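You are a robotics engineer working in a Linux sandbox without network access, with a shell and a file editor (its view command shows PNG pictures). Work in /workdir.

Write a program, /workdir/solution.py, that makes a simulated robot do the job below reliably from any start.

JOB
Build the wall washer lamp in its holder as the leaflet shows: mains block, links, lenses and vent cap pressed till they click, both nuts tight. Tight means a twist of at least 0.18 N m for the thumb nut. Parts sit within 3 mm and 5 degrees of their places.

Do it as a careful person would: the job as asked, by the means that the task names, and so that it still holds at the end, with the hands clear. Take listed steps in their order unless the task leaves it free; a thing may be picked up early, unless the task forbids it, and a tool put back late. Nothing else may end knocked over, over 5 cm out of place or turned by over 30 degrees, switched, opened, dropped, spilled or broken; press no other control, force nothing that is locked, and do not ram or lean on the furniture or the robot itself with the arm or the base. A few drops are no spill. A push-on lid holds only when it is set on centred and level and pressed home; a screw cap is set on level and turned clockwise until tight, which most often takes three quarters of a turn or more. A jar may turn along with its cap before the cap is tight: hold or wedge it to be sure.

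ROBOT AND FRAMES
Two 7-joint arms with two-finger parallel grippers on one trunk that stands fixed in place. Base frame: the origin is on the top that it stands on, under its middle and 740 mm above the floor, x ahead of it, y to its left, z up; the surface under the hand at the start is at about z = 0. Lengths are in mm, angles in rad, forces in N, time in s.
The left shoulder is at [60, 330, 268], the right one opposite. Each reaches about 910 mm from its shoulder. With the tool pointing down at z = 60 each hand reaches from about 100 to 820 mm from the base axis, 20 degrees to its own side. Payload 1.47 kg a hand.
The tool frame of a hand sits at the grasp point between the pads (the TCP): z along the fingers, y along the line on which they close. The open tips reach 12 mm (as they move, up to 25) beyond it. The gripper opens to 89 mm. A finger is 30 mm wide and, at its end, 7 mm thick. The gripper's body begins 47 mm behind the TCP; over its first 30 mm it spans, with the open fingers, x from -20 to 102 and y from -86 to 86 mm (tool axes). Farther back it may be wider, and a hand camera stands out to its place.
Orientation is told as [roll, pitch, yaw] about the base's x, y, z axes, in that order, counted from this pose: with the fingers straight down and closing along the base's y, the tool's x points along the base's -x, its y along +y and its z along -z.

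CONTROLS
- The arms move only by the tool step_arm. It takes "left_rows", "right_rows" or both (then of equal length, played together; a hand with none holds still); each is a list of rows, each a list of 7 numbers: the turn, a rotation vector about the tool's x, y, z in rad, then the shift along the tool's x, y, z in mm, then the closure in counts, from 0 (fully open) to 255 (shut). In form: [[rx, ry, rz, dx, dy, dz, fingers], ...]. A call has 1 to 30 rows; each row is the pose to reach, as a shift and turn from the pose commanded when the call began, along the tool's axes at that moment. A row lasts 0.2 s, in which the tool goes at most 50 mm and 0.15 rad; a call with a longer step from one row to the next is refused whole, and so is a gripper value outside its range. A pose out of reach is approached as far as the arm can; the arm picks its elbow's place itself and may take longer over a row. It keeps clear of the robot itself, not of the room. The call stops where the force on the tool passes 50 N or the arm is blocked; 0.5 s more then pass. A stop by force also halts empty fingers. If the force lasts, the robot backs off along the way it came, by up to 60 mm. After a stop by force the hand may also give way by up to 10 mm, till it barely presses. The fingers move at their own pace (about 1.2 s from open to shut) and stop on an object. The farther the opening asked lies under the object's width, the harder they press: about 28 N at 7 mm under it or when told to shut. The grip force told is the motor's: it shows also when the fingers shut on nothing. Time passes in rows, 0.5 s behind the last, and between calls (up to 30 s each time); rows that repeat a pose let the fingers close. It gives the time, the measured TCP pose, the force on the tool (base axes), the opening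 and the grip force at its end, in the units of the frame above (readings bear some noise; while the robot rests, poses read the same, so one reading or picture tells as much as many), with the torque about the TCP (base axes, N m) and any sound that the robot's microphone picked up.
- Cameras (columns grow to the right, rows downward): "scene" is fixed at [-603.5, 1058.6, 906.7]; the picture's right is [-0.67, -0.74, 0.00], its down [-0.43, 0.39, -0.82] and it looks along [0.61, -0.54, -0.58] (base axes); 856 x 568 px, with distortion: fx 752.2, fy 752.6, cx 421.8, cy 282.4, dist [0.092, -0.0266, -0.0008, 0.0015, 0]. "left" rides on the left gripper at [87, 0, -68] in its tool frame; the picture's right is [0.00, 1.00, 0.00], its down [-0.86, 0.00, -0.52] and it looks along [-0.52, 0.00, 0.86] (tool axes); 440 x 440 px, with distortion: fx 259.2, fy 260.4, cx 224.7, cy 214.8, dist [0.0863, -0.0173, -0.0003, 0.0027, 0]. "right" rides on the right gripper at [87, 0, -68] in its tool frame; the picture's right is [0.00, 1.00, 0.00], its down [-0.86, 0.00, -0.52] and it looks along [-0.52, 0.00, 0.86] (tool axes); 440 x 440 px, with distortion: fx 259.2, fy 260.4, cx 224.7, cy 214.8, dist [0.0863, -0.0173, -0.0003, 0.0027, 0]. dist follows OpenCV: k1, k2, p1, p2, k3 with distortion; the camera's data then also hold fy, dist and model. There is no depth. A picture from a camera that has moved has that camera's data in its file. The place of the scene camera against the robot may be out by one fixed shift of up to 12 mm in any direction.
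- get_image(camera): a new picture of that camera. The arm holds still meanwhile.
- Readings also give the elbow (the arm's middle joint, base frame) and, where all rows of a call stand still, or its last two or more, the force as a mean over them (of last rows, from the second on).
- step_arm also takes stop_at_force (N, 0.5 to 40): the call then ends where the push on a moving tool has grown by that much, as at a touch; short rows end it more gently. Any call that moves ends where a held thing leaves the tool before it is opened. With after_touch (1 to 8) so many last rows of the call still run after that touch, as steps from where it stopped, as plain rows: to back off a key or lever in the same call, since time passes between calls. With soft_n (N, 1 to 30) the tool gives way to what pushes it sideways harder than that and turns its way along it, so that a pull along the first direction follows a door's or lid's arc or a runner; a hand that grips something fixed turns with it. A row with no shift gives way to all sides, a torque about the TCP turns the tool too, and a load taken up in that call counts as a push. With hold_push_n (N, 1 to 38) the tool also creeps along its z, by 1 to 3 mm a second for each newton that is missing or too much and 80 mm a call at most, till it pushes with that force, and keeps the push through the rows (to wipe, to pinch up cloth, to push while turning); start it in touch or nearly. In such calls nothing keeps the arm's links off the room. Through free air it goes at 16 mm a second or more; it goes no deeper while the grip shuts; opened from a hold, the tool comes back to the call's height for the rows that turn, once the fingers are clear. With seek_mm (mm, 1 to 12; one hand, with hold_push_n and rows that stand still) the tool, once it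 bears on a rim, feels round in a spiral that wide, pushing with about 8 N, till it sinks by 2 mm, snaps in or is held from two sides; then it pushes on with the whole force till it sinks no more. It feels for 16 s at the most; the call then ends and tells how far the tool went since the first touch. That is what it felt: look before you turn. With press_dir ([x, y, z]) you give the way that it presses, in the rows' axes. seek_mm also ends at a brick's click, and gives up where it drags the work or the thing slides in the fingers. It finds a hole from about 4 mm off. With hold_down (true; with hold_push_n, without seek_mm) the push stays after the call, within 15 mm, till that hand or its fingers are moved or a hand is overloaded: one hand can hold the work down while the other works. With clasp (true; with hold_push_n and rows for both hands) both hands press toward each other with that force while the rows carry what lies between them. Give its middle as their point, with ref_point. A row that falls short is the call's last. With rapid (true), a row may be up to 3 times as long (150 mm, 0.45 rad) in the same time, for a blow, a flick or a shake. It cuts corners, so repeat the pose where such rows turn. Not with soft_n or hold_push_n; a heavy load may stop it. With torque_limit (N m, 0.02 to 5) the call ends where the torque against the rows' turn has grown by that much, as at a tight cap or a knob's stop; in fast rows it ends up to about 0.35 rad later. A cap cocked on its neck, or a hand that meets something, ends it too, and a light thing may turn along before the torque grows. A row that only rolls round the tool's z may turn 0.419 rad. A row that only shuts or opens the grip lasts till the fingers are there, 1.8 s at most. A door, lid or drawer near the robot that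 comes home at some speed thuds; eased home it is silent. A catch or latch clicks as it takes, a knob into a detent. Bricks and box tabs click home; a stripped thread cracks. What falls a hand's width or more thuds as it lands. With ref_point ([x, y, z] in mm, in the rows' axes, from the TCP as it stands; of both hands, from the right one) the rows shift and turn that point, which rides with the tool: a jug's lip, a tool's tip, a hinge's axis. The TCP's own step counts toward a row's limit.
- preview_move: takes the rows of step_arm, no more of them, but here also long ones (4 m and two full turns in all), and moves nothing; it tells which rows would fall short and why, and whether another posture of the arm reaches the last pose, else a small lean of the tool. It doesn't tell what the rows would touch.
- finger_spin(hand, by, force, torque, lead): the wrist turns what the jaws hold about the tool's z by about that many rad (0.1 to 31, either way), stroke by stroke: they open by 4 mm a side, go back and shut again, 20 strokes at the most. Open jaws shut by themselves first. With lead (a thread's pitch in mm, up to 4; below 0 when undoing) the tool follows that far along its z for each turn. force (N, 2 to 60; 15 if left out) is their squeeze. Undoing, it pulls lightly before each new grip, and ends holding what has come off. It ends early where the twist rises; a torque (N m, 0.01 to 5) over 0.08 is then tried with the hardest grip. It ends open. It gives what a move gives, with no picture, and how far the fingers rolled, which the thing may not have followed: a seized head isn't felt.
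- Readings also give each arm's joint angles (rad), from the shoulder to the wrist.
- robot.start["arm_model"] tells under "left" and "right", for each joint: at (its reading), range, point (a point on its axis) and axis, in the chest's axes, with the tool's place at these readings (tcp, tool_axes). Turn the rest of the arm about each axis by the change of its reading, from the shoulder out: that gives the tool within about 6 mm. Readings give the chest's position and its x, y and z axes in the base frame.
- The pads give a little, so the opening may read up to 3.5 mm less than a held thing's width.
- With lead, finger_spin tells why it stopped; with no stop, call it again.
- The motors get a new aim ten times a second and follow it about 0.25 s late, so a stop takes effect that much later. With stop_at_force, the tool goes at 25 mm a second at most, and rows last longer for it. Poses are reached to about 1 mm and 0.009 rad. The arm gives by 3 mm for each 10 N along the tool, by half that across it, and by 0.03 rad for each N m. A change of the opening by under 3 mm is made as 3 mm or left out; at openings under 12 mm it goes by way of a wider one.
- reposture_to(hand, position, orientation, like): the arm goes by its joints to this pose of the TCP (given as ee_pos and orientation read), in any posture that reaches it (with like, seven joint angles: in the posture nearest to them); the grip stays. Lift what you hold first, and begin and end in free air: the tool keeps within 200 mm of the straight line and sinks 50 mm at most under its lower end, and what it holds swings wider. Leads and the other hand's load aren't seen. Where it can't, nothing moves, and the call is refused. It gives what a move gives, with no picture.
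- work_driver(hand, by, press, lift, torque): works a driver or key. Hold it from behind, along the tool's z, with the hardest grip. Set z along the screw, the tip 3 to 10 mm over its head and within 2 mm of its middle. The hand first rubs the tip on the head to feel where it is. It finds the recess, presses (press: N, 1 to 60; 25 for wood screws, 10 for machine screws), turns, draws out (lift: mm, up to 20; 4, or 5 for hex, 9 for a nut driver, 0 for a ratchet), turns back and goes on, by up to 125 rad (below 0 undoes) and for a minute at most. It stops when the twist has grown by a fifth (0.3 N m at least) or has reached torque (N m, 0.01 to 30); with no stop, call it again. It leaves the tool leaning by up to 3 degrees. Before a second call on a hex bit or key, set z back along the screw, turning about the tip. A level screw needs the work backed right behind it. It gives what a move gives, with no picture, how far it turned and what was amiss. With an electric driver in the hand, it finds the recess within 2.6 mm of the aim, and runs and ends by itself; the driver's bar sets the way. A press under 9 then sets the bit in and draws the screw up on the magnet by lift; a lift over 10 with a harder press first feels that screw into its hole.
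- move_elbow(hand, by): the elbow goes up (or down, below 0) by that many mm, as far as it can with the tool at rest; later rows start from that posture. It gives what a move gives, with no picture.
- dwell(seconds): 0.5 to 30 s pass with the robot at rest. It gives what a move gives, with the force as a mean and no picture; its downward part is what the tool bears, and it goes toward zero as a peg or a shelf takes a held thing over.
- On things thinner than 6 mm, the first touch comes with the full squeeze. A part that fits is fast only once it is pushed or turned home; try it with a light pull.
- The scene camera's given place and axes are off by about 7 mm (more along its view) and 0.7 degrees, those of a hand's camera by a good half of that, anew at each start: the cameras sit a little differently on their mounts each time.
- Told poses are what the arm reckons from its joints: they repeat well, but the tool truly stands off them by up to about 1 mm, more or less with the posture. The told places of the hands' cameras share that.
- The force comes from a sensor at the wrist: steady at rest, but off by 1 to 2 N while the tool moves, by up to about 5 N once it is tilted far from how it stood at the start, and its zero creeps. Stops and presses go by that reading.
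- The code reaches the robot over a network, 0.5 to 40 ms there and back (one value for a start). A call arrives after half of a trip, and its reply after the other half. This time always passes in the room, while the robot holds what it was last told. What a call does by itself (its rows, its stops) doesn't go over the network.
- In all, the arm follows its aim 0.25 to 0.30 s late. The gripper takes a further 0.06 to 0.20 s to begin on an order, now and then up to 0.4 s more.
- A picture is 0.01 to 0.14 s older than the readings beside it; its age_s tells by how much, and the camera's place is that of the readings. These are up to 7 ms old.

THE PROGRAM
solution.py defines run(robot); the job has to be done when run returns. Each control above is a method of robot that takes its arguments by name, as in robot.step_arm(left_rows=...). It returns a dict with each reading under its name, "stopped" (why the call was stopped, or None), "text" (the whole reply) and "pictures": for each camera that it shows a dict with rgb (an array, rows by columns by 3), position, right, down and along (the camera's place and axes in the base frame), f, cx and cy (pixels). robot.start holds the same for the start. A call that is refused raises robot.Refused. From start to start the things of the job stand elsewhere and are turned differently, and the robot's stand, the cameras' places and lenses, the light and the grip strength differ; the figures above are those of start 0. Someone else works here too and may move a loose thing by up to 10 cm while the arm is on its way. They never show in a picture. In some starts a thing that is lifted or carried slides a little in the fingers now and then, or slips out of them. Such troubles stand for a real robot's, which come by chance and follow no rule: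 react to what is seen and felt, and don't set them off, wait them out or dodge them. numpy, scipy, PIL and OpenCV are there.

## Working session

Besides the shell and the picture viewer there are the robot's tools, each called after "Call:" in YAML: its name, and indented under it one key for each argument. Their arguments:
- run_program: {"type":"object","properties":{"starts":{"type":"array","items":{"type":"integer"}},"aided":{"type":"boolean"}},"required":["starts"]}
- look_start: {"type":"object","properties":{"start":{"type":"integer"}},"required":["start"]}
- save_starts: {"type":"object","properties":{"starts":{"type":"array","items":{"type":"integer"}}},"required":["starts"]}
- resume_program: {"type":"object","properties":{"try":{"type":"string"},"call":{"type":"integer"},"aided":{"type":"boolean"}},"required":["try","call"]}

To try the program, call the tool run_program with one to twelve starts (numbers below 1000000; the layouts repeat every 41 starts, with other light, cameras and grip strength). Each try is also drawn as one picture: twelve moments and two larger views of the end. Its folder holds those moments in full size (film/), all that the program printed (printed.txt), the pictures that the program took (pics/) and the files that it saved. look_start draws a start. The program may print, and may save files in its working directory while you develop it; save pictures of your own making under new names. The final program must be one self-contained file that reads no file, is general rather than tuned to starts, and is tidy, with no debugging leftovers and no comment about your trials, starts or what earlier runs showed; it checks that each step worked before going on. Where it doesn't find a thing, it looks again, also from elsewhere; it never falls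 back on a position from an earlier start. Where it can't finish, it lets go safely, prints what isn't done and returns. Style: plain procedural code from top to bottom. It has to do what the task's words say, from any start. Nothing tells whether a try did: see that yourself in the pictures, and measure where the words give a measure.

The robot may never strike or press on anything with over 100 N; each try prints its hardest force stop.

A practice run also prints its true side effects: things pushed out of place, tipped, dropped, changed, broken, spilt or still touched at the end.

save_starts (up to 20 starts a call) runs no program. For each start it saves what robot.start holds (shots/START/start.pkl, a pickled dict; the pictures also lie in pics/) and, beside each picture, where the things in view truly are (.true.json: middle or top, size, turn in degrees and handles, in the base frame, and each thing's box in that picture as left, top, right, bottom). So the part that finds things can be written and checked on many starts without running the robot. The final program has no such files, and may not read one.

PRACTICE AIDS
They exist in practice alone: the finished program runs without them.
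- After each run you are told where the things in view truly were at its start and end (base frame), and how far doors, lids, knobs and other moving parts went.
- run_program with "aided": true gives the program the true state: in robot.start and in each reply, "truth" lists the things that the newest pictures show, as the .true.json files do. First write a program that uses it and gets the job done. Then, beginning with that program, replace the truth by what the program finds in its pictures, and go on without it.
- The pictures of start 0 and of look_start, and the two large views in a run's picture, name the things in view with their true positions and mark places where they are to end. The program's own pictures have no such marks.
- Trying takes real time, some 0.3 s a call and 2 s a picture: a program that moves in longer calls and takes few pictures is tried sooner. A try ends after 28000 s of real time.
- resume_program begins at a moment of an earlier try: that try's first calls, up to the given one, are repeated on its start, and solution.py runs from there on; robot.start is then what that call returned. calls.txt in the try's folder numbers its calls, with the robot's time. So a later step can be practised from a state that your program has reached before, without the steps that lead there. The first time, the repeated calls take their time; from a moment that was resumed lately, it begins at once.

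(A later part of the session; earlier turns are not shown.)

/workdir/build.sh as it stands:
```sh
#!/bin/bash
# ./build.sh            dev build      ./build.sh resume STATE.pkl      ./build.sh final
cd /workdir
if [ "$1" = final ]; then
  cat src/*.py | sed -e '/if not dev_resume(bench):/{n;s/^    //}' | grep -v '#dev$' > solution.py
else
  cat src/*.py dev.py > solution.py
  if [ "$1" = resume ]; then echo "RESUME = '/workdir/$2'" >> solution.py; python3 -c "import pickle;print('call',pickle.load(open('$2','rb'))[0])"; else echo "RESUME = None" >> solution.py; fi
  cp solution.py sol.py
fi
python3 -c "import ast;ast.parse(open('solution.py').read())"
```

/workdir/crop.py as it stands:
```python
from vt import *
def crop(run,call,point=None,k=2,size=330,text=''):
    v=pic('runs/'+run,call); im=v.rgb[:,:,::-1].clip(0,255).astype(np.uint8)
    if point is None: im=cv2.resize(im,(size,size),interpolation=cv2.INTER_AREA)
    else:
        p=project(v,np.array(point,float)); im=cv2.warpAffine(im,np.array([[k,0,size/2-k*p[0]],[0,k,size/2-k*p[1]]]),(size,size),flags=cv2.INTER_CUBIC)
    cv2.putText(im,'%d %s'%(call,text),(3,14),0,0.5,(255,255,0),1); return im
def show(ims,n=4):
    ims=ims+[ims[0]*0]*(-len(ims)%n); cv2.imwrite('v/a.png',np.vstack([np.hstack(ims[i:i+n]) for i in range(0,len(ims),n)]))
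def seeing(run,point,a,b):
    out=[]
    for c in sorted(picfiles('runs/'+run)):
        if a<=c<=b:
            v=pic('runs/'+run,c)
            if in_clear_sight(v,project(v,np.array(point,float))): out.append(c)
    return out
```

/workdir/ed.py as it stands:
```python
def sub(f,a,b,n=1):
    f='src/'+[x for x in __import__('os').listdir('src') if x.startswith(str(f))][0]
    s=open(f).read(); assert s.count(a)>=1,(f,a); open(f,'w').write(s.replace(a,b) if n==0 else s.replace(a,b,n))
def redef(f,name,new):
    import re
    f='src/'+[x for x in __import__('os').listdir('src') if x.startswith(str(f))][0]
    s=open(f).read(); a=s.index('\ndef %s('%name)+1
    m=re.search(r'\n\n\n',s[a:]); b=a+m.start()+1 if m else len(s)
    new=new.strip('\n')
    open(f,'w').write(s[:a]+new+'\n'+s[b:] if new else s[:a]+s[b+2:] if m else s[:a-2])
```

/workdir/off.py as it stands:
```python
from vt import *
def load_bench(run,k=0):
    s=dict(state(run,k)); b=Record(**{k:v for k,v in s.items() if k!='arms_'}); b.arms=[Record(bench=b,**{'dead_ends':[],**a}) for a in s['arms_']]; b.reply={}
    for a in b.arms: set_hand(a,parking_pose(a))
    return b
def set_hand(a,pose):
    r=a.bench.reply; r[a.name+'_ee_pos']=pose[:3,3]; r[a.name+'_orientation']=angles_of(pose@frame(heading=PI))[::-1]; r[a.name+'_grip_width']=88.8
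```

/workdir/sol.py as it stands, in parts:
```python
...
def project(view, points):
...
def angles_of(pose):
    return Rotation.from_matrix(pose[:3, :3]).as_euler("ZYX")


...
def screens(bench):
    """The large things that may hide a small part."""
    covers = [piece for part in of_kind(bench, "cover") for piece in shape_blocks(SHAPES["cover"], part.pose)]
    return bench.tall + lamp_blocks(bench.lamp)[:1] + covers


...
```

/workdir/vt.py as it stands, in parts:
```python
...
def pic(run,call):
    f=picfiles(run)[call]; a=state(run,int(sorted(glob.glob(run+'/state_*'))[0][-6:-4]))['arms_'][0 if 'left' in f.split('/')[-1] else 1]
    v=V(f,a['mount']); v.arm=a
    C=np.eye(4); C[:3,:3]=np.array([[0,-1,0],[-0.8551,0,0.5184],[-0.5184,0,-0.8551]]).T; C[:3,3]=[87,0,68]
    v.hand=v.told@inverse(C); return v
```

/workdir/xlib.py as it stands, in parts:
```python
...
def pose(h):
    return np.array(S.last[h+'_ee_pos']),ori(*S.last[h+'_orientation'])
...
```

Call:
run_program:
  starts: [51,55,62,63,66,71,45,56,64,68,73,76]
  aided: true

```text
start 51: the program ran to its end; ended at 200 s after 136 calls; force stops 0; side effects: none; picture: runs/035_start51/film.png
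truly, at the start (base frame, mm): led driver middle [154.0, 731.0, 11.0], turned -31.0 degrees; led module middle [322.0, 696.0, 7.0], turned -52.0 degrees; reflector middle [467.0, -81.0, 10.0], turned -155.0 degrees; led module middle [201.0, 523.0, 7.0], turned -100.0 degrees; reflector middle [259.0, -31.0, 10.0], turned 68.0 degrees; led module middle [370.0, 574.0, 7.0], turned 136.0 degrees; reflector middle [118.0, 207.0, 10.0], turned 89.0 degrees; lamp cover middle [384.0, 232.0, 26.0], turned 85.0 degrees; mains block middle [445.0, 500.0, 9.0], turned -145.0 degrees; bridge link middle [125.0, 485.0, 7.0], turned 111.0 degrees; collimator lens middle [75.0, -223.0, 8.0], turned -135.0 degrees; bridge link middle [307.0, 357.0, 7.0], turned 2.0 degrees; collimator lens middle [71.0, -95.0, 8.0], turned 132.0 degrees; bridge link middle [322.0, 470.0, 7.0], turned 136.0 degrees; collimator lens middle [2.0, 101.0, 8.0], turned 48.0 degrees; thumb nut middle [340.0, -24.0, 9.0], turned 105.0 degrees
truly, at the end (base frame, mm): led driver middle [235.0, 330.0, 35.0], turned -90.0 degrees; reflector middle [467.0, -81.0, 10.0], turned -155.0 degrees; led module middle [201.0, 523.0, 7.0], turned -100.0 degrees; reflector middle [259.0, -31.0, 10.0], turned 68.0 degrees; reflector middle [118.0, 207.0, 10.0], turned 89.0 degrees; lamp cover middle [384.0, 232.0, 26.0], turned 85.0 degrees; mains block middle [445.0, 500.0, 9.0], turned -145.0 degrees; bridge link middle [125.0, 485.0, 7.0], turned 111.0 degrees; collimator lens middle [75.0, -223.0, 8.0], turned -135.0 degrees; bridge link middle [307.0, 357.0, 7.0], turned 2.0 degrees; collimator lens middle [71.0, -95.0, 8.0], turned 132.0 degrees; bridge link middle [322.0, 470.0, 7.0], turned 136.0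 degrees; collimator lens middle [2.0, 101.0, 8.0], turned 48.0 degrees; thumb nut middle [340.0, -24.0, 9.0], turned 105.0 degrees; thumb nut middle [203.0, -121.0, 9.0], turned -39.0 degrees; vent cap middle [338.0, -208.0, 8.0], turned 170.0 degrees
 if next(better_places(bench, plan, seat), None) is not None:
       ~~~~^^^^^^^^^^^^^^^^^^^^^^^^^^^^^^^^^^^^^^^^
  File "solution.py", line 1465, in better_places
    for pose in free_places(bench, plan, tilt_of(plan.pose @ plan.grip), WRIST_TURNS, [plan.pose, plan.pose, seat]):
                ~~~~~~~~~~~^^^^^^^^^^^^^^^^^^^^^^^^^^^^^^^^^^^^^^^^^^^^^^^^^^^^^^^^^^^^^^^^^^^^^^^^^^^^^^^^^^^^^^^^
  File "solution.py", line 1452, in free_places
    large = screens(bench) * (tilt < -0.75)
            ~~~~~~~~~~~~~~~^~~~~~~~~~~~~~~~
TypeError: can't multiply sequence by non-int of type 'numpy.bool'

start 55: the program ran to its end; ended at 1005 s after 559 calls; force stops 0; side effects: none; picture: runs/035_start55/film.png
truly, at the start (base frame, mm): led driver middle [407.0, 409.0, 11.0], turned -92.0 degrees; led module middle [280.0, 295.0, 7.0], turned -96.0 degrees; reflector middle [408.0, -222.0, 10.0], turned 94.0 degrees; led module middle [447.0, 478.0, 7.0], turned 179.0 degrees; reflector middle [351.0, -459.0, 10.0], turned 157.0 degrees; led module middle [326.0, 422.0, 7.0], turned 143.0 degrees; reflector middle [202.0, -233.0, 10.0], turned -136.0 degrees; lamp cover middle [441.0, -3.0, 26.0], turned -85.0 degrees; mains block middle [97.0, 88.0, 9.0], turned 174.0 degrees; bridge link middle [375.0, 537.0, 7.0], turned 129.0 degrees; collimator lens middle [194.0, -458.0, 8.0], turned 99.0 degrees; bridge link middle [264.0, 231.0, 7.0], turned -109.0 degrees; collimator lens middle [270.0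, -348.0, 8.0], turned -160.0 degrees; bridge link middle [294.0, 356.0, 7.0], turned 127.0 degrees; collimator lens middle [185.0, -1.0, 8.0], turned 130.0 degrees; thumb nut middle [293.0, -245.0, 9.0], turned -65.0 degrees
truly, at the end (base frame, mm): led driver middle [285.0, 81.0, 35.0], turned -90.0 degrees; led module middle [280.0, 295.0, 7.0], turned -96.0 degrees; reflector middle [408.0, -222.0, 10.0], turned 94.0 degrees; led module middle [447.0, 478.0, 7.0], turned 179.0 degrees; reflector middle [351.0, -459.0, 10.0], turned 157.0 degrees; led module middle [326.0, 422.0, 7.0], turned 143.0 degrees; reflector middle [202.0, -233.0, 10.0], turned -136.0 degrees; lamp cover middle [441.0, -3.0, 26.0], turned -85.0 degrees; mains block middle [97.0, 88.0, 9.0], turned 174.0 degrees; bridge link middle [375.0, 537.0, 7.0], turned 129.0 degrees; collimator lens middle [194.0, -458.0, 8.0], turned 99.0 degrees; bridge link middle [264.0, 231.0, 7.0], turned -109.0 degrees; collimator lens middle [270.0, -348.0, 8.0], turned -160.0 degrees; bridge link middle [294.0, 356.0, 7.0], turned 127.0 degrees; collimator lens middle [185.0, -1.0, 8.0], turned 130.0 degrees; thumb nut middle [293.0, -245.0, 9.0], turned -65.0 degrees
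Stopped: the mains block is not where it was. Not built in: mains block, red module, green module, blue module, link, link, link, reflector, reflector, reflector, lens, lens, lens, cover, nut, nut, vent cap.

start 62: the program ran to its end; ended at 119 s after 78 calls; force stops 0; side effects: none; picture: runs/035_start62/film.png
truly, at the start (base frame, mm): led driver middle [184.0, 445.0, 11.0], turned 139.0 degrees; led module middle [172.0, 534.0, 7.0], turned -46.0 degrees; reflector middle [599.0, -195.0, 10.0], turned 91.0 degrees; led module middle [382.0, 334.0, 7.0], turned 40.0 degrees; reflector middle [426.0, -428.0, 10.0], turned -144.0 degrees; led module middle [350.0, 550.0, 7.0], turned -73.0 degrees; reflector middle [87.0, 123.0, 10.0], turned -65.0 degrees; lamp cover middle [438.0, 100.0, 26.0], turned -85.0 degrees; mains block middle [231.0, 373.0, 9.0], turned 107.0 degrees; bridge link middle [186.0, 103.0, 7.0], turned -129.0 degrees; collimator lens middle [249.0, -255.0, 8.0], turned -3.0 degrees; bridge link middle [317.0, 344.0, 7.0], turned -90.0 degrees; collimator lens middle [314.0, -339.0, 8.0], turned -77.0 degrees; bridge link middle [471.0, 381.0, 7.0], turned 172.0 degrees; collimator lens middle [306.0, -203.0, 8.0], turned -92.0 degrees; thumb nut middle [389.0, -101.0, 9.0], turned 49.0 degrees
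truly, at the end (base frame, mm): led driver middle [184.0, 445.0, 11.0], turned 139.0 degrees; led module middle [172.0, 534.0, 7.0], turned -46.0 degrees; reflector middle [599.0, -195.0, 10.0], turned 91.0 degrees; led module middle [382.0, 334.0, 7.0], turned 40.0 degrees; reflector middle [426.0, -428.0, 10.0], turned -144.0 degrees; led module middle [350.0, 550.0, 7.0], turned -73.0 degrees; reflector middle [87.0, 123.0, 10.0], turned -65.0 degrees; lamp cover middle [438.0, 100.0, 26.0], turned -85.0 degrees; mains block middle [231.0, 373.0, 9.0], turned 107.0 degrees; bridge link middle [186.0, 103.0, 7.0], turned -129.0 degrees; collimator lens middle [249.0, -255.0, 8.0], turned -3.0 degrees; bridge link middle [317.0, 344.0, 7.0], turned -90.0 degrees; collimator lens middle [314.0, -339.0, 8.0], turned -77.0 degrees; bridge link middle [471.0, 381.0, 7.0], turned 172.0 degrees; collimator lens middle [306.0, -203.0, 8.0], turned -92.0 degrees; thumb nut middle [389.0, -101.0, 9.0], turned 49.0 degrees
 if next(better_places(bench, plan, seat), None) is not None:
       ~~~~^^^^^^^^^^^^^^^^^^^^^^^^^^^^^^^^^^^^^^^^
  File "solution.py", line 1465, in better_places
    for pose in free_places(bench, plan, tilt_of(plan.pose @ plan.grip), WRIST_TURNS, [plan.pose, plan.pose, seat]):
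                ~~~~~~~~~~~^^^^^^^^^^^^^^^^^^^^^^^^^^^^^^^^^^^^^^^^^^^^^^^^^^^^^^^^^^^^^^^^^^^^^^^^^^^^^^^^^^^^^^^^
  File "solution.py", line 1452, in free_places
    large = screens(bench) * (tilt < -0.75)
            ~~~~~~~~~~~~~~~^~~~~~~~~~~~~~~~
TypeError: can't multiply sequence by non-int of type 'numpy.bool'

start 63: the program ran to its end; ended at 801 s after 595 calls; force stops 0; side effects: none; picture: runs/035_start63/film.png
truly, at the start (base frame, mm): led module middle [269.0, 131.0, 7.0], turned -72.0 degrees; reflector middle [449.0, -491.0, 10.0], turned 2.0 degrees; led module middle [609.0, 111.0, 7.0], turned 134.0 degrees; reflector middle [353.0, -385.0, 10.0], turned 116.0 degrees; led module middle [460.0, 64.0, 7.0], turned 159.0 degrees; reflector middle [356.0, -574.0, 10.0], turned 132.0 degrees; lamp cover middle [437.0, -164.0, 26.0], turned 86.0 degrees; mains block middle [453.0, 265.0, 9.0], turned 85.0 degrees; bridge link middle [620.0, 187.0, 7.0], turned 133.0 degrees; collimator lens middle [110.0, -438.0, 8.0], turned 8.0 degrees; bridge link middle [352.0, 249.0, 7.0], turned -155.0 degrees; collimator lens middle [252.0, -408.0, 8.0], turned -174.0 degrees; bridge link middle [366.0, 372.0, 7.0], turned -51.0 degrees; collimator lens middle [320.0, -479.0, 8.0], turned 87.0 degrees; thumb nut middle [501.0, -445.0, 9.0], turned -151.0 degrees; vent cap middle [502.0, -396.0, 8.0], turned 106.0 degrees
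truly, at the end (base frame, mm): led driver middle [285.0, -20.0, 35.0], turned -90.0 degrees; led module middle [285.0, -82.0, 31.0], turned -90.0 degrees; reflector middle [285.0, -207.0, 43.0], turned 115.0 degrees; led module middle [285.0, -144.0, 31.0], turned 90.0 degrees; reflector middle [285.0, -81.0, 43.0], turned -154.0 degrees; led module middle [286.0, -206.0, 31.0], turned 90.0 degrees; reflector middle [285.0, -145.0, 43.0], turned -92.0 degrees; lamp cover middle [437.0, -164.0, 26.0], turned 86.0 degrees; mains block middle [285.0, 24.0, 33.0], turned 90.0 degrees; bridge link middle [285.0, -50.0, 40.0], turned 91.0 degrees; collimator lens middle [110.0, -438.0, 8.0], turned 8.0 degrees; bridge link middle [285.0, -174.0, 40.0], turned 91.0 degrees; collimator lens middle [252.0, -408.0, 8.0], turned -174.0 degrees; bridge link middle [285.0, -112.0, 40.0], turned -89.0 degrees; collimator lens middle [285.0, -81.0, 57.0], turned -160.0 degrees; thumb nut middle [139.0, -245.0, 9.0], turned 15.0 degrees
 if next(better_places(bench, plan, seat), None) is not None:
       ~~~~^^^^^^^^^^^^^^^^^^^^^^^^^^^^^^^^^^^^^^^^
  File "solution.py", line 1465, in better_places
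    for pose in free_places(bench, plan, tilt_of(plan.pose @ plan.grip), WRIST_TURNS, [plan.pose, plan.pose, seat]):
                ~~~~~~~~~~~^^^^^^^^^^^^^^^^^^^^^^^^^^^^^^^^^^^^^^^^^^^^^^^^^^^^^^^^^^^^^^^^^^^^^^^^^^^^^^^^^^^^^^^^
  File "solution.py", line 1452, in free_places
    large = screens(bench) * (tilt < -0.75)
            ~~~~~~~~~~~~~~~^~~~~~~~~~~~~~~~
TypeError: can't multiply sequence by non-int of type 'numpy.bool'

start 66: the program ran to its end; ended at 128 s after 81 calls; force stops 0; side effects: none; picture: runs/035_start66/film.png
truly, at the start (base frame, mm): led driver middle [111.0, 28.0, 11.0], turned 124.0 degrees; led module middle [605.0, 128.0, 7.0], turned 32.0 degrees; reflector middle [455.0, -511.0, 10.0], turned -25.0 degrees; led module middle [330.0, 68.0, 7.0], turned -107.0 degrees; reflector middle [352.0, -585.0, 10.0], turned 156.0 degrees; led module middle [221.0, 291.0, 7.0], turned 86.0 degrees; reflector middle [126.0, -476.0, 10.0], turned -22.0 degrees; lamp cover middle [442.0, -253.0, 26.0], turned -88.0 degrees; mains block middle [246.0, 54.0, 9.0], turned -135.0 degrees; bridge link middle [327.0, 224.0, 7.0], turned 80.0 degrees; collimator lens middle [387.0, -505.0, 8.0], turned -123.0 degrees; bridge link middle [450.0, 196.0, 7.0], turned 89.0 degrees; collimator lens middle [155.0, -232.0, 8.0], turned -21.0 degrees; bridge link middle [212.0, 155.0, 7.0], turned -174.0 degrees; collimator lens middle [514.0, -612.0, 8.0], turned 1.0 degrees; thumb nut middle [189.0, -394.0, 9.0], turned 144.0 degrees
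truly, at the end (base frame, mm): led driver middle [111.0, 28.0, 11.0], turned 124.0 degrees; led module middle [605.0, 128.0, 7.0], turned 32.0 degrees; reflector middle [455.0, -511.0, 10.0], turned -25.0 degrees; led module middle [330.0, 68.0, 7.0], turned -107.0 degrees; reflector middle [352.0, -585.0, 10.0], turned 156.0 degrees; led module middle [221.0, 291.0, 7.0], turned 86.0 degrees; reflector middle [126.0, -476.0, 10.0], turned -22.0 degrees; lamp cover middle [442.0, -253.0, 26.0], turned -88.0 degrees; mains block middle [246.0, 54.0, 9.0], turned -135.0 degrees; bridge link middle [327.0, 224.0, 7.0], turned 80.0 degrees; collimator lens middle [387.0, -505.0, 8.0], turned -123.0 degrees; bridge link middle [450.0, 196.0, 7.0], turned 89.0 degrees; collimator lens middle [155.0, -232.0, 8.0], turned -21.0 degrees; bridge link middle [212.0, 155.0, 7.0], turned -174.0 degrees; collimator lens middle [514.0, -612.0, 8.0], turned 1.0 degrees; thumb nut middle [189.0, -394.0, 9.0], turned 144.0 degrees
 if next(better_places(bench, plan, seat), None) is not None:
       ~~~~^^^^^^^^^^^^^^^^^^^^^^^^^^^^^^^^^^^^^^^^
  File "solution.py", line 1465, in better_places
    for pose in free_places(bench, plan, tilt_of(plan.pose @ plan.grip), WRIST_TURNS, [plan.pose, plan.pose, seat]):
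                ~~~~~~~~~~~^^^^^^^^^^^^^^^^^^^^^^^^^^^^^^^^^^^^^^^^^^^^^^^^^^^^^^^^^^^^^^^^^^^^^^^^^^^^^^^^^^^^^^^^
  File "solution.py", line 1452, in free_places
    large = screens(bench) * (tilt < -0.75)
            ~~~~~~~~~~~~~~~^~~~~~~~~~~~~~~~
TypeError: can't multiply sequence by non-int of type 'numpy.bool'

start 71: the program ran to its end; ended at 116 s after 78 calls; force stops 0; side effects: none; picture: runs/035_start71/film.png
truly, at the start (base frame, mm): led driver middle [227.0, 412.0, 11.0], turned -43.0 degrees; led module middle [146.0, -34.0, 7.0], turned -107.0 degrees; reflector middle [323.0, -328.0, 10.0], turned 48.0 degrees; led module middle [528.0, 282.0, 7.0], turned 59.0 degrees; reflector middle [504.0, -472.0, 10.0], turned 177.0 degrees; led module middle [149.0, 51.0, 7.0], turned 155.0 degrees; reflector middle [315.0, -504.0, 10.0], turned 60.0 degrees; lamp cover middle [425.0, 21.0, 26.0], turned -78.0 degrees; mains block middle [276.0, 240.0, 9.0], turned -14.0 degrees; bridge link middle [443.0, 247.0, 7.0], turned 178.0 degrees; collimator lens middle [555.0, -321.0, 8.0], turned -118.0 degrees; bridge link middle [282.0, 561.0, 7.0], turned -27.0 degrees; collimator lens middle [383.0, -403.0, 8.0], turned 42.0 degrees; bridge link middle [410.0, 428.0, 7.0], turned 122.0 degrees; thumb nut middle [415.0, -250.0, 9.0], turned -108.0 degrees; thumb nut middle [190.0, -141.0, 9.0], turned -80.0 degrees
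truly, at the end (base frame, mm): led driver middle [227.0, 412.0, 11.0], turned -43.0 degrees; led module middle [146.0, -34.0, 7.0], turned -107.0 degrees; reflector middle [323.0, -328.0, 10.0], turned 48.0 degrees; reflector middle [504.0, -472.0, 10.0], turned 177.0 degrees; led module middle [149.0, 51.0, 7.0], turned 155.0 degrees; reflector middle [315.0, -504.0, 10.0], turned 60.0 degrees; lamp cover middle [425.0, 21.0, 26.0], turned -78.0 degrees; mains block middle [276.0, 240.0, 9.0], turned -14.0 degrees; collimator lens middle [555.0, -321.0, 8.0], turned -118.0 degrees; bridge link middle [282.0, 561.0, 7.0], turned -27.0 degrees; collimator lens middle [383.0, -403.0, 8.0], turned 42.0 degrees; collimator lens middle [219.0, -411.0, 8.0], turned -116.0 degrees; thumb nut middle [415.0, -250.0, 9.0], turned -108.0 degrees; thumb nut middle [190.0, -141.0, 9.0], turned -80.0 degrees; vent cap middle [220.0, -231.0, 8.0], turned -42.0 degrees; finned lamp base middle [285.0, 0.0, 44.0], turned -90.0 degrees
 if next(better_places(bench, plan, seat), None) is not None:
       ~~~~^^^^^^^^^^^^^^^^^^^^^^^^^^^^^^^^^^^^^^^^
  File "solution.py", line 1465, in better_places
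    for pose in free_places(bench, plan, tilt_of(plan.pose @ plan.grip), WRIST_TURNS, [plan.pose, plan.pose, seat]):
                ~~~~~~~~~~~^^^^^^^^^^^^^^^^^^^^^^^^^^^^^^^^^^^^^^^^^^^^^^^^^^^^^^^^^^^^^^^^^^^^^^^^^^^^^^^^^^^^^^^^
  File "solution.py", line 1452, in free_places
    large = screens(bench) * (tilt < -0.75)
            ~~~~~~~~~~~~~~~^~~~~~~~~~~~~~~~
TypeError: can't multiply sequence by non-int of type 'numpy.bool'

start 45: the program ran to its end; ended at 181 s after 118 calls; force stops 0; side effects: none; picture: runs/035_start45/film.png
truly, at the start (base frame, mm): led driver middle [131.0, 147.0, 11.0], turned 19.0 degrees; led module middle [287.0, 527.0, 7.0], turned -106.0 degrees; reflector middle [77.0, -201.0, 10.0], turned 16.0 degrees; led module middle [357.0, 562.0, 7.0], turned 97.0 degrees; reflector middle [181.0, -66.0, 10.0], turned 26.0 degrees; led module middle [408.0, 362.0, 7.0], turned -170.0 degrees; reflector middle [293.0, -171.0, 10.0], turned 66.0 degrees; lamp cover middle [428.0, 133.0, 26.0], turned -77.0 degrees; mains block middle [549.0, 386.0, 9.0], turned 3.0 degrees; bridge link middle [192.0, 334.0, 7.0], turned -146.0 degrees; collimator lens middle [113.0, -29.0, 8.0], turned -104.0 degrees; bridge link middle [113.0, 264.0, 7.0], turned 128.0 degrees; collimator lens middle [617.0, -159.0, 8.0], turned -74.0 degrees; bridge link middle [375.0, 454.0, 7.0], turned 90.0 degrees; collimator lens middle [270.0, -257.0, 8.0], turned -83.0 degrees; thumb nut middle [119.0, 79.0, 9.0], turned 133.0 degrees
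truly, at the end (base frame, mm): led driver middle [285.0, 179.0, 35.0], turned -90.0 degrees; led module middle [287.0, 527.0, 7.0], turned -106.0 degrees; reflector middle [77.0, -201.0, 10.0], turned 16.0 degrees; led module middle [357.0, 562.0, 7.0], turned 97.0 degrees; reflector middle [181.0, -66.0, 10.0], turned 26.0 degrees; led module middle [408.0, 362.0, 7.0], turned -170.0 degrees; reflector middle [293.0, -171.0, 10.0], turned 66.0 degrees; lamp cover middle [428.0, 133.0, 26.0], turned -77.0 degrees; mains block middle [549.0, 386.0, 9.0], turned 3.0 degrees; bridge link middle [192.0, 334.0, 7.0], turned -146.0 degrees; collimator lens middle [113.0, -29.0, 8.0], turned -104.0 degrees; bridge link middle [113.0, 264.0, 7.0], turned 128.0 degrees; bridge link middle [375.0, 454.0, 7.0], turned 90.0 degrees; collimator lens middle [270.0, -257.0, 8.0], turned -83.0 degrees; thumb nut middle [119.0, 79.0, 9.0], turned 133.0 degrees; thumb nut middle [364.0, -267.0, 9.0], turned 144.0 degrees
 if next(better_places(bench, plan, seat), None) is not None:
       ~~~~^^^^^^^^^^^^^^^^^^^^^^^^^^^^^^^^^^^^^^^^
  File "solution.py", line 1465, in better_places
    for pose in free_places(bench, plan, tilt_of(plan.pose @ plan.grip), WRIST_TURNS, [plan.pose, plan.pose, seat]):
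                ~~~~~~~~~~~^^^^^^^^^^^^^^^^^^^^^^^^^^^^^^^^^^^^^^^^^^^^^^^^^^^^^^^^^^^^^^^^^^^^^^^^^^^^^^^^^^^^^^^^
  File "solution.py", line 1452, in free_places
    large = screens(bench) * (tilt < -0.75)
            ~~~~~~~~~~~~~~~^~~~~~~~~~~~~~~~
TypeError: can't multiply sequence by non-int of type 'numpy.bool'

start 56: the program ran to its end; ended at 121 s after 79 calls; force stops 0; side effects: none; picture: runs/035_start56/film.png
truly, at the start (base frame, mm): led driver middle [219.0, 258.0, 11.0], turned -100.0 degrees; led module middle [104.0, 43.0, 7.0], turned -154.0 degrees; reflector middle [301.0, -497.0, 10.0], turned 37.0 degrees; led module middle [385.0, 267.0, 7.0], turned -98.0 degrees; reflector middle [72.0, -194.0, 10.0], turned -64.0 degrees; led module middle [39.0, 235.0, 7.0], turned 85.0 degrees; reflector middle [196.0, -293.0, 10.0], turned -149.0 degrees; lamp cover middle [383.0, -85.0, 26.0], turned -95.0 degrees; mains block middle [387.0, 331.0, 9.0], turned -150.0 degrees; bridge link middle [307.0, 449.0, 7.0], turned -22.0 degrees; collimator lens middle [397.0, -487.0, 8.0], turned 1.0 degrees; bridge link middle [279.0, 195.0, 7.0], turned 63.0 degrees; collimator lens middle [275.0, -344.0, 8.0], turned 106.0 degrees; bridge link middle [177.0, 329.0, 7.0], turned 69.0 degrees; collimator lens middle [375.0, -326.0, 8.0], turned -61.0 degrees; thumb nut middle [9.0, -200.0, 9.0], turned -176.0 degrees
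truly, at the end (base frame, mm): led driver middle [219.0, 258.0, 11.0], turned -100.0 degrees; led module middle [104.0, 43.0, 7.0], turned -154.0 degrees; reflector middle [301.0, -497.0, 10.0], turned 37.0 degrees; led module middle [385.0, 267.0, 7.0], turned -98.0 degrees; reflector middle [72.0, -194.0, 10.0], turned -64.0 degrees; led module middle [39.0, 235.0, 7.0], turned 85.0 degrees; reflector middle [196.0, -293.0, 10.0], turned -149.0 degrees; lamp cover middle [383.0, -85.0, 26.0], turned -95.0 degrees; mains block middle [387.0, 331.0, 9.0], turned -150.0 degrees; bridge link middle [307.0, 449.0, 7.0], turned -22.0 degrees; collimator lens middle [397.0, -487.0, 8.0], turned 1.0 degrees; bridge link middle [279.0, 195.0, 7.0], turned 63.0 degrees; collimator lens middle [275.0, -344.0, 8.0], turned 106.0 degrees; bridge link middle [177.0, 329.0, 7.0], turned 69.0 degrees; collimator lens middle [375.0, -326.0, 8.0], turned -61.0 degrees; thumb nut middle [9.0, -200.0, 9.0], turned -176.0 degrees
 if next(better_places(bench, plan, seat), None) is not None:
       ~~~~^^^^^^^^^^^^^^^^^^^^^^^^^^^^^^^^^^^^^^^^
  File "solution.py", line 1465, in better_places
    for pose in free_places(bench, plan, tilt_of(plan.pose @ plan.grip), WRIST_TURNS, [plan.pose, plan.pose, seat]):
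                ~~~~~~~~~~~^^^^^^^^^^^^^^^^^^^^^^^^^^^^^^^^^^^^^^^^^^^^^^^^^^^^^^^^^^^^^^^^^^^^^^^^^^^^^^^^^^^^^^^^
  File "solution.py", line 1452, in free_places
    large = screens(bench) * (tilt < -0.75)
            ~~~~~~~~~~~~~~~^~~~~~~~~~~~~~~~
TypeError: can't multiply sequence by non-int of type 'numpy.bool'

start 64: the program ran to its end; ended at 391 s after 273 calls; force stops 0; side effects: none; picture: runs/035_start64/film.png
truly, at the start (base frame, mm): led driver middle [352.0, 422.0, 11.0], turned -165.0 degrees; led module middle [332.0, 588.0, 7.0], turned 174.0 degrees; reflector middle [162.0, 137.0, 10.0], turned 9.0 degrees; led module middle [252.0, 647.0, 7.0], turned -114.0 degrees; reflector middle [184.0, 68.0, 10.0], turned -99.0 degrees; led module middle [72.0, 512.0, 7.0], turned -97.0 degrees; reflector middle [211.0, -15.0, 10.0], turned 148.0 degrees; lamp cover middle [449.0, 268.0, 26.0], turned -93.0 degrees; mains block middle [314.0, 500.0, 9.0], turned -152.0 degrees; collimator lens middle [288.0, -246.0, 8.0], turned -88.0 degrees; bridge link middle [507.0, 571.0, 7.0], turned 155.0 degrees; collimator lens middle [561.0, -97.0, 8.0], turned -6.0 degrees; bridge link middle [206.0, 412.0, 7.0], turned 102.0 degrees; collimator lens middle [71.0, -67.0, 8.0], turned -111.0 degrees; thumb nut middle [345.0, -235.0, 9.0], turned -177.0 degrees; thumb nut middle [330.0, -100.0, 9.0], turned -55.0 degrees
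truly, at the end (base frame, mm): led driver middle [286.0, 280.0, 35.0], turned -90.0 degrees; led module middle [285.0, 218.0, 31.0], turned 90.0 degrees; reflector middle [162.0, 137.0, 10.0], turned 9.0 degrees; led module middle [285.0, 157.0, 31.0], turned 90.0 degrees; reflector middle [184.0, 68.0, 10.0], turned -99.0 degrees; led module middle [72.0, 512.0, 7.0], turned -97.0 degrees; reflector middle [211.0, -15.0, 10.0], turned 148.0 degrees; lamp cover middle [449.0, 268.0, 26.0], turned -93.0 degrees; mains block middle [285.0, 324.0, 33.0], turned 90.0 degrees; bridge link middle [202.0, 363.0, 7.0], turned -174.0 degrees; collimator lens middle [288.0, -246.0, 8.0], turned -88.0 degrees; bridge link middle [507.0, 571.0, 7.0], turned 155.0 degrees; collimator lens middle [561.0, -97.0, 8.0], turned -6.0 degrees; bridge link middle [206.0, 412.0, 7.0], turned 102.0 degrees; collimator lens middle [71.0, -67.0, 8.0], turned -111.0 degrees; thumb nut middle [345.0, -235.0, 9.0], turned -177.0 degrees
 if next(better_places(bench, plan, seat), None) is not None:
       ~~~~^^^^^^^^^^^^^^^^^^^^^^^^^^^^^^^^^^^^^^^^
  File "solution.py", line 1465, in better_places
    for pose in free_places(bench, plan, tilt_of(plan.pose @ plan.grip), WRIST_TURNS, [plan.pose, plan.pose, seat]):
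                ~~~~~~~~~~~^^^^^^^^^^^^^^^^^^^^^^^^^^^^^^^^^^^^^^^^^^^^^^^^^^^^^^^^^^^^^^^^^^^^^^^^^^^^^^^^^^^^^^^^
  File "solution.py", line 1452, in free_places
    large = screens(bench) * (tilt < -0.75)
            ~~~~~~~~~~~~~~~^~~~~~~~~~~~~~~~
TypeError: can't multiply sequence by non-int of type 'numpy.bool'

start 68: the program ran to its end; ended at 186 s after 122 calls; force stops 0; side effects: none; picture: runs/035_start68/film.png
truly, at the start (base frame, mm): led driver middle [220.0, 602.0, 11.0], turned 110.0 degrees; led module middle [447.0, 315.0, 7.0], turned -172.0 degrees; reflector middle [17.0, -231.0, 10.0], turned -2.0 degrees; reflector middle [401.0, -288.0, 10.0], turned 30.0 degrees; led module middle [146.0, 151.0, 7.0], turned -7.0 degrees; reflector middle [279.0, -143.0, 10.0], turned 5.0 degrees; lamp cover middle [352.0, 261.0, 26.0], turned -82.0 degrees; mains block middle [137.0, 248.0, 9.0], turned -86.0 degrees; bridge link middle [85.0, 200.0, 7.0], turned -174.0 degrees; collimator lens middle [99.0, 35.0, 8.0], turned -86.0 degrees; collimator lens middle [522.0, -274.0, 8.0], turned -10.0 degrees; bridge link middle [169.0, 465.0, 7.0], turned 77.0 degrees; collimator lens middle [150.0, -43.0, 8.0], turned 112.0 degrees; thumb nut middle [365.0, 28.0, 9.0], turned -33.0 degrees; thumb nut middle [272.0, -335.0, 9.0], turned 38.0 degrees; vent cap middle [366.0, -120.0, 8.0], turned -78.0 degrees
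truly, at the end (base frame, mm): led driver middle [235.0, 231.0, 35.0], turned -90.0 degrees; led module middle [447.0, 315.0, 7.0], turned -172.0 degrees; reflector middle [17.0, -231.0, 10.0], turned -2.0 degrees; led module middle [514.0, 487.0, 7.0], turned 176.0 degrees; reflector middle [401.0, -288.0, 10.0], turned 30.0 degrees; led module middle [146.0, 151.0, 7.0], turned -7.0 degrees; reflector middle [279.0, -143.0, 10.0], turned 5.0 degrees; lamp cover middle [352.0, 261.0, 26.0], turned -82.0 degrees; mains block middle [137.0, 248.0, 9.0], turned -86.0 degrees; bridge link middle [85.0, 200.0, 7.0], turned -174.0 degrees; collimator lens middle [99.0, 35.0, 8.0], turned -86.0 degrees; bridge link middle [449.0, 589.0, 7.0], turned -110.0 degrees; collimator lens middle [522.0, -274.0, 8.0], turned -10.0 degrees; bridge link middle [169.0, 465.0, 7.0], turned 77.0 degrees; collimator lens middle [150.0, -43.0, 8.0], turned 112.0 degrees; thumb nut middle [365.0, 28.0, 9.0], turned -33.0 degrees
 if next(better_places(bench, plan, seat), None) is not None:
       ~~~~^^^^^^^^^^^^^^^^^^^^^^^^^^^^^^^^^^^^^^^^
  File "solution.py", line 1465, in better_places
    for pose in free_places(bench, plan, tilt_of(plan.pose @ plan.grip), WRIST_TURNS, [plan.pose, plan.pose, seat]):
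                ~~~~~~~~~~~^^^^^^^^^^^^^^^^^^^^^^^^^^^^^^^^^^^^^^^^^^^^^^^^^^^^^^^^^^^^^^^^^^^^^^^^^^^^^^^^^^^^^^^^
  File "solution.py", line 1452, in free_places
    large = screens(bench) * (tilt < -0.75)
            ~~~~~~~~~~~~~~~^~~~~~~~~~~~~~~~
TypeError: can't multiply sequence by non-int of type 'numpy.bool'

start 73: the program ran to its end; ended at 181 s after 124 calls; force stops 0; side effects: none; picture: runs/035_start73/film.png
truly, at the start (base frame, mm): led driver middle [121.0, 113.0, 11.0], turned 131.0 degrees; led module middle [218.0, 560.0, 7.0], turned 74.0 degrees; reflector middle [226.0, -208.0, 10.0], turned -2.0 degrees; led module middle [155.0, 262.0, 7.0], turned -32.0 degrees; reflector middle [379.0, -405.0, 10.0], turned -151.0 degrees; led module middle [333.0, 459.0, 7.0], turned 138.0 degrees; reflector middle [245.0, -131.0, 10.0], turned -17.0 degrees; lamp cover middle [423.0, 87.0, 26.0], turned -91.0 degrees; bridge link middle [270.0, 576.0, 7.0], turned 90.0 degrees; collimator lens middle [281.0, -342.0, 8.0], turned 46.0 degrees; bridge link middle [456.0, 468.0, 7.0], turned 53.0 degrees; collimator lens middle [93.0, 21.0, 8.0], turned 73.0 degrees; bridge link middle [489.0, 530.0, 7.0], turned -175.0 degrees; collimator lens middle [137.0, -251.0, 8.0], turned 149.0 degrees; thumb nut middle [341.0, -220.0, 9.0], turned 32.0 degrees; thumb nut middle [455.0, -224.0, 9.0], turned 49.0 degrees
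truly, at the end (base frame, mm): led driver middle [286.0, 180.0, 35.0], turned -90.0 degrees; led module middle [218.0, 560.0, 7.0], turned 74.0 degrees; reflector middle [226.0, -208.0, 10.0], turned -2.0 degrees; led module middle [155.0, 262.0, 7.0], turned -32.0 degrees; reflector middle [379.0, -405.0, 10.0], turned -151.0 degrees; led module middle [333.0, 459.0, 7.0], turned 138.0 degrees; reflector middle [245.0, -131.0, 10.0], turned -17.0 degrees; lamp cover middle [423.0, 87.0, 26.0], turned -91.0 degrees; bridge link middle [270.0, 576.0, 7.0], turned 90.0 degrees; collimator lens middle [281.0, -342.0, 8.0], turned 46.0 degrees; bridge link middle [456.0, 468.0, 7.0], turned 53.0 degrees; collimator lens middle [93.0, 21.0, 8.0], turned 73.0 degrees; bridge link middle [489.0, 530.0, 7.0], turned -175.0 degrees; collimator lens middle [137.0, -251.0, 8.0], turned 149.0 degrees; thumb nut middle [341.0, -220.0, 9.0], turned 32.0 degrees; thumb nut middle [455.0, -224.0, 9.0], turned 49.0 degrees
 if next(better_places(bench, plan, seat), None) is not None:
       ~~~~^^^^^^^^^^^^^^^^^^^^^^^^^^^^^^^^^^^^^^^^
  File "solution.py", line 1465, in better_places
    for pose in free_places(bench, plan, tilt_of(plan.pose @ plan.grip), WRIST_TURNS, [plan.pose, plan.pose, seat]):
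                ~~~~~~~~~~~^^^^^^^^^^^^^^^^^^^^^^^^^^^^^^^^^^^^^^^^^^^^^^^^^^^^^^^^^^^^^^^^^^^^^^^^^^^^^^^^^^^^^^^^
  File "solution.py", line 1452, in free_places
    large = screens(bench) * (tilt < -0.75)
            ~~~~~~~~~~~~~~~^~~~~~~~~~~~~~~~
TypeError: can't multiply sequence by non-int of type 'numpy.bool'

start 76: the program ran to its end; ended at 362 s after 250 calls; force stops 0; side effects: none; picture: runs/035_start76/film.png
truly, at the start (base frame, mm): led driver middle [402.0, 430.0, 11.0], turned 127.0 degrees; led module middle [262.0, 308.0, 7.0], turned -146.0 degrees; reflector middle [420.0, -227.0, 10.0], turned 19.0 degrees; led module middle [424.0, 542.0, 7.0], turned 3.0 degrees; reflector middle [113.0, 56.0, 10.0], turned -92.0 degrees; led module middle [180.0, 368.0, 7.0], turned 28.0 degrees; reflector middle [375.0, -127.0, 10.0], turned -1.0 degrees; lamp cover middle [385.0, 76.0, 26.0], turned 85.0 degrees; mains block middle [420.0, 347.0, 9.0], turned -125.0 degrees; collimator lens middle [119.0, -133.0, 8.0], turned 160.0 degrees; bridge link middle [272.0, 482.0, 7.0], turned 99.0 degrees; bridge link middle [66.0, 410.0, 7.0], turned -130.0 degrees; collimator lens middle [382.0, -351.0, 8.0], turned -14.0 degrees; thumb nut middle [193.0, -364.0, 9.0], turned -172.0 degrees; thumb nut middle [95.0, 4.0, 9.0], turned 72.0 degrees; vent cap middle [171.0, -200.0, 8.0], turned -121.0 degrees
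truly, at the end (base frame, mm): led driver middle [235.0, 131.0, 35.0], turned -90.0 degrees; led module middle [235.0, 70.0, 31.0], turned -90.0 degrees; reflector middle [420.0, -227.0, 10.0], turned 19.0 degrees; led module middle [235.0, 7.0, 31.0], turned -90.0 degrees; reflector middle [113.0, 56.0, 10.0], turned -92.0 degrees; led module middle [180.0, 368.0, 7.0], turned 28.0 degrees; reflector middle [375.0, -127.0, 10.0], turned -1.0 degrees; lamp cover middle [385.0, 76.0, 26.0], turned 85.0 degrees; mains block middle [235.0, 174.0, 33.0], turned 90.0 degrees; bridge link middle [107.0, 226.0, 7.0], turned -111.0 degrees; collimator lens middle [119.0, -133.0, 8.0], turned 160.0 degrees; bridge link middle [272.0, 482.0, 7.0], turned 99.0 degrees; collimator lens middle [14.0, -157.0, 8.0], turned 126.0 degrees; bridge link middle [66.0, 410.0, 7.0], turned -130.0 degrees; collimator lens middle [382.0, -351.0, 8.0], turned -14.0 degrees; thumb nut middle [193.0, -364.0, 9.0], turned -172.0 degrees
 if next(better_places(bench, plan, seat), None) is not None:
       ~~~~^^^^^^^^^^^^^^^^^^^^^^^^^^^^^^^^^^^^^^^^
  File "solution.py", line 1465, in better_places
    for pose in free_places(bench, plan, tilt_of(plan.pose @ plan.grip), WRIST_TURNS, [plan.pose, plan.pose, seat]):
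                ~~~~~~~~~~~^^^^^^^^^^^^^^^^^^^^^^^^^^^^^^^^^^^^^^^^^^^^^^^^^^^^^^^^^^^^^^^^^^^^^^^^^^^^^^^^^^^^^^^^
  File "solution.py", line 1452, in free_places
    large = screens(bench) * (tilt < -0.75)
            ~~~~~~~~~~~~~~~^~~~~~~~~~~~~~~~
TypeError: can't multiply sequence by non-int of type 'numpy.bool'
```

```bash
cd /workdir && python3 - <<'E'
from ed import *
sub(7,'large = screens(bench) * (tilt < -0.75)','large = screens(bench) if tilt < -0.75 else []')
E
./build.sh; grep -nE "[\])] \* \(" src/*.py | cut -c1-170; awk '$1>=110' runs/035_start55/log.txt | cut -c1-190 | head -24
```

```text
110 162 poke 0 4 [0.2  0.08 0.11] 0.18 
115 171 top driver [-3.51 -0.11 -0.5 ]
117 172 check driver True | off [0.5 0.4 0. ] turn -0 tilt 0
121 176 checkpoint 1 real 257
121 176 == plan mains block right [96.39 89.47] 49
123 182 straighten left [-0.71 -0.58 -0.33  2.25 -0.18  1.45  0.18]
130 191 gauge pins 0.74 [-0.   -1.28  0.  ] 
133 195 looked mains block [96.39 89.47] () (0.00)
133 195 TROUBLE the mains block is not where it was
136 203 straighten right [-2.8   1.13  2.34  2.17 -0.74  1.85  0.83]
142 213 search mains block 1 1 ()
142 213 == plan mains block right [97.31 90.8 ] 50
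149 226 gauge pins 0.72 [ 0.31 -1.64  0.  ] 
152 230 looked mains block [97.31 90.8 ] () (0.00)
152 230 TROUBLE the mains block is not where it was
155 238 straighten right [-2.8   1.12  2.34  2.16 -0.74  1.85  0.82]
161 248 search mains block 1 1 ()
161 248 == plan mains block right [96.59 89.84] 49
167 261 gauge pins 0.74 [-0.3  -1.22  0.  ] 
170 265 looked mains block [96.59 89.84] () (0.00)
170 265 TROUBLE the mains block is not where it was
173 273 straighten right [-2.8   1.12  2.35  2.17 -0.74  1.86  0.83]
179 284 search mains block 1 1 ()
179 284 == plan mains block right [96.61 89.7 ] 50
```

```bash
cd /workdir && python3 - <<'E'
from crop import *
from off import *
P=[97,88,9]
show([crop('035_start55',133,None,size=440),crop('035_start55',133,P,3,440),crop('035_start55',142,P,3,440)],3)
v=pic('runs/035_start55',133); print(v.hand[:3,3],np.degrees(angles_of(v.hand)),v.pose[:3,3],project(v,np.array(P,float)))
E
```

```text
[164.66  81.86  72.5 ] [174.09   0.07  -0.36] [ 79.54  89.22 139.8 ] [222.89 100.41]
```

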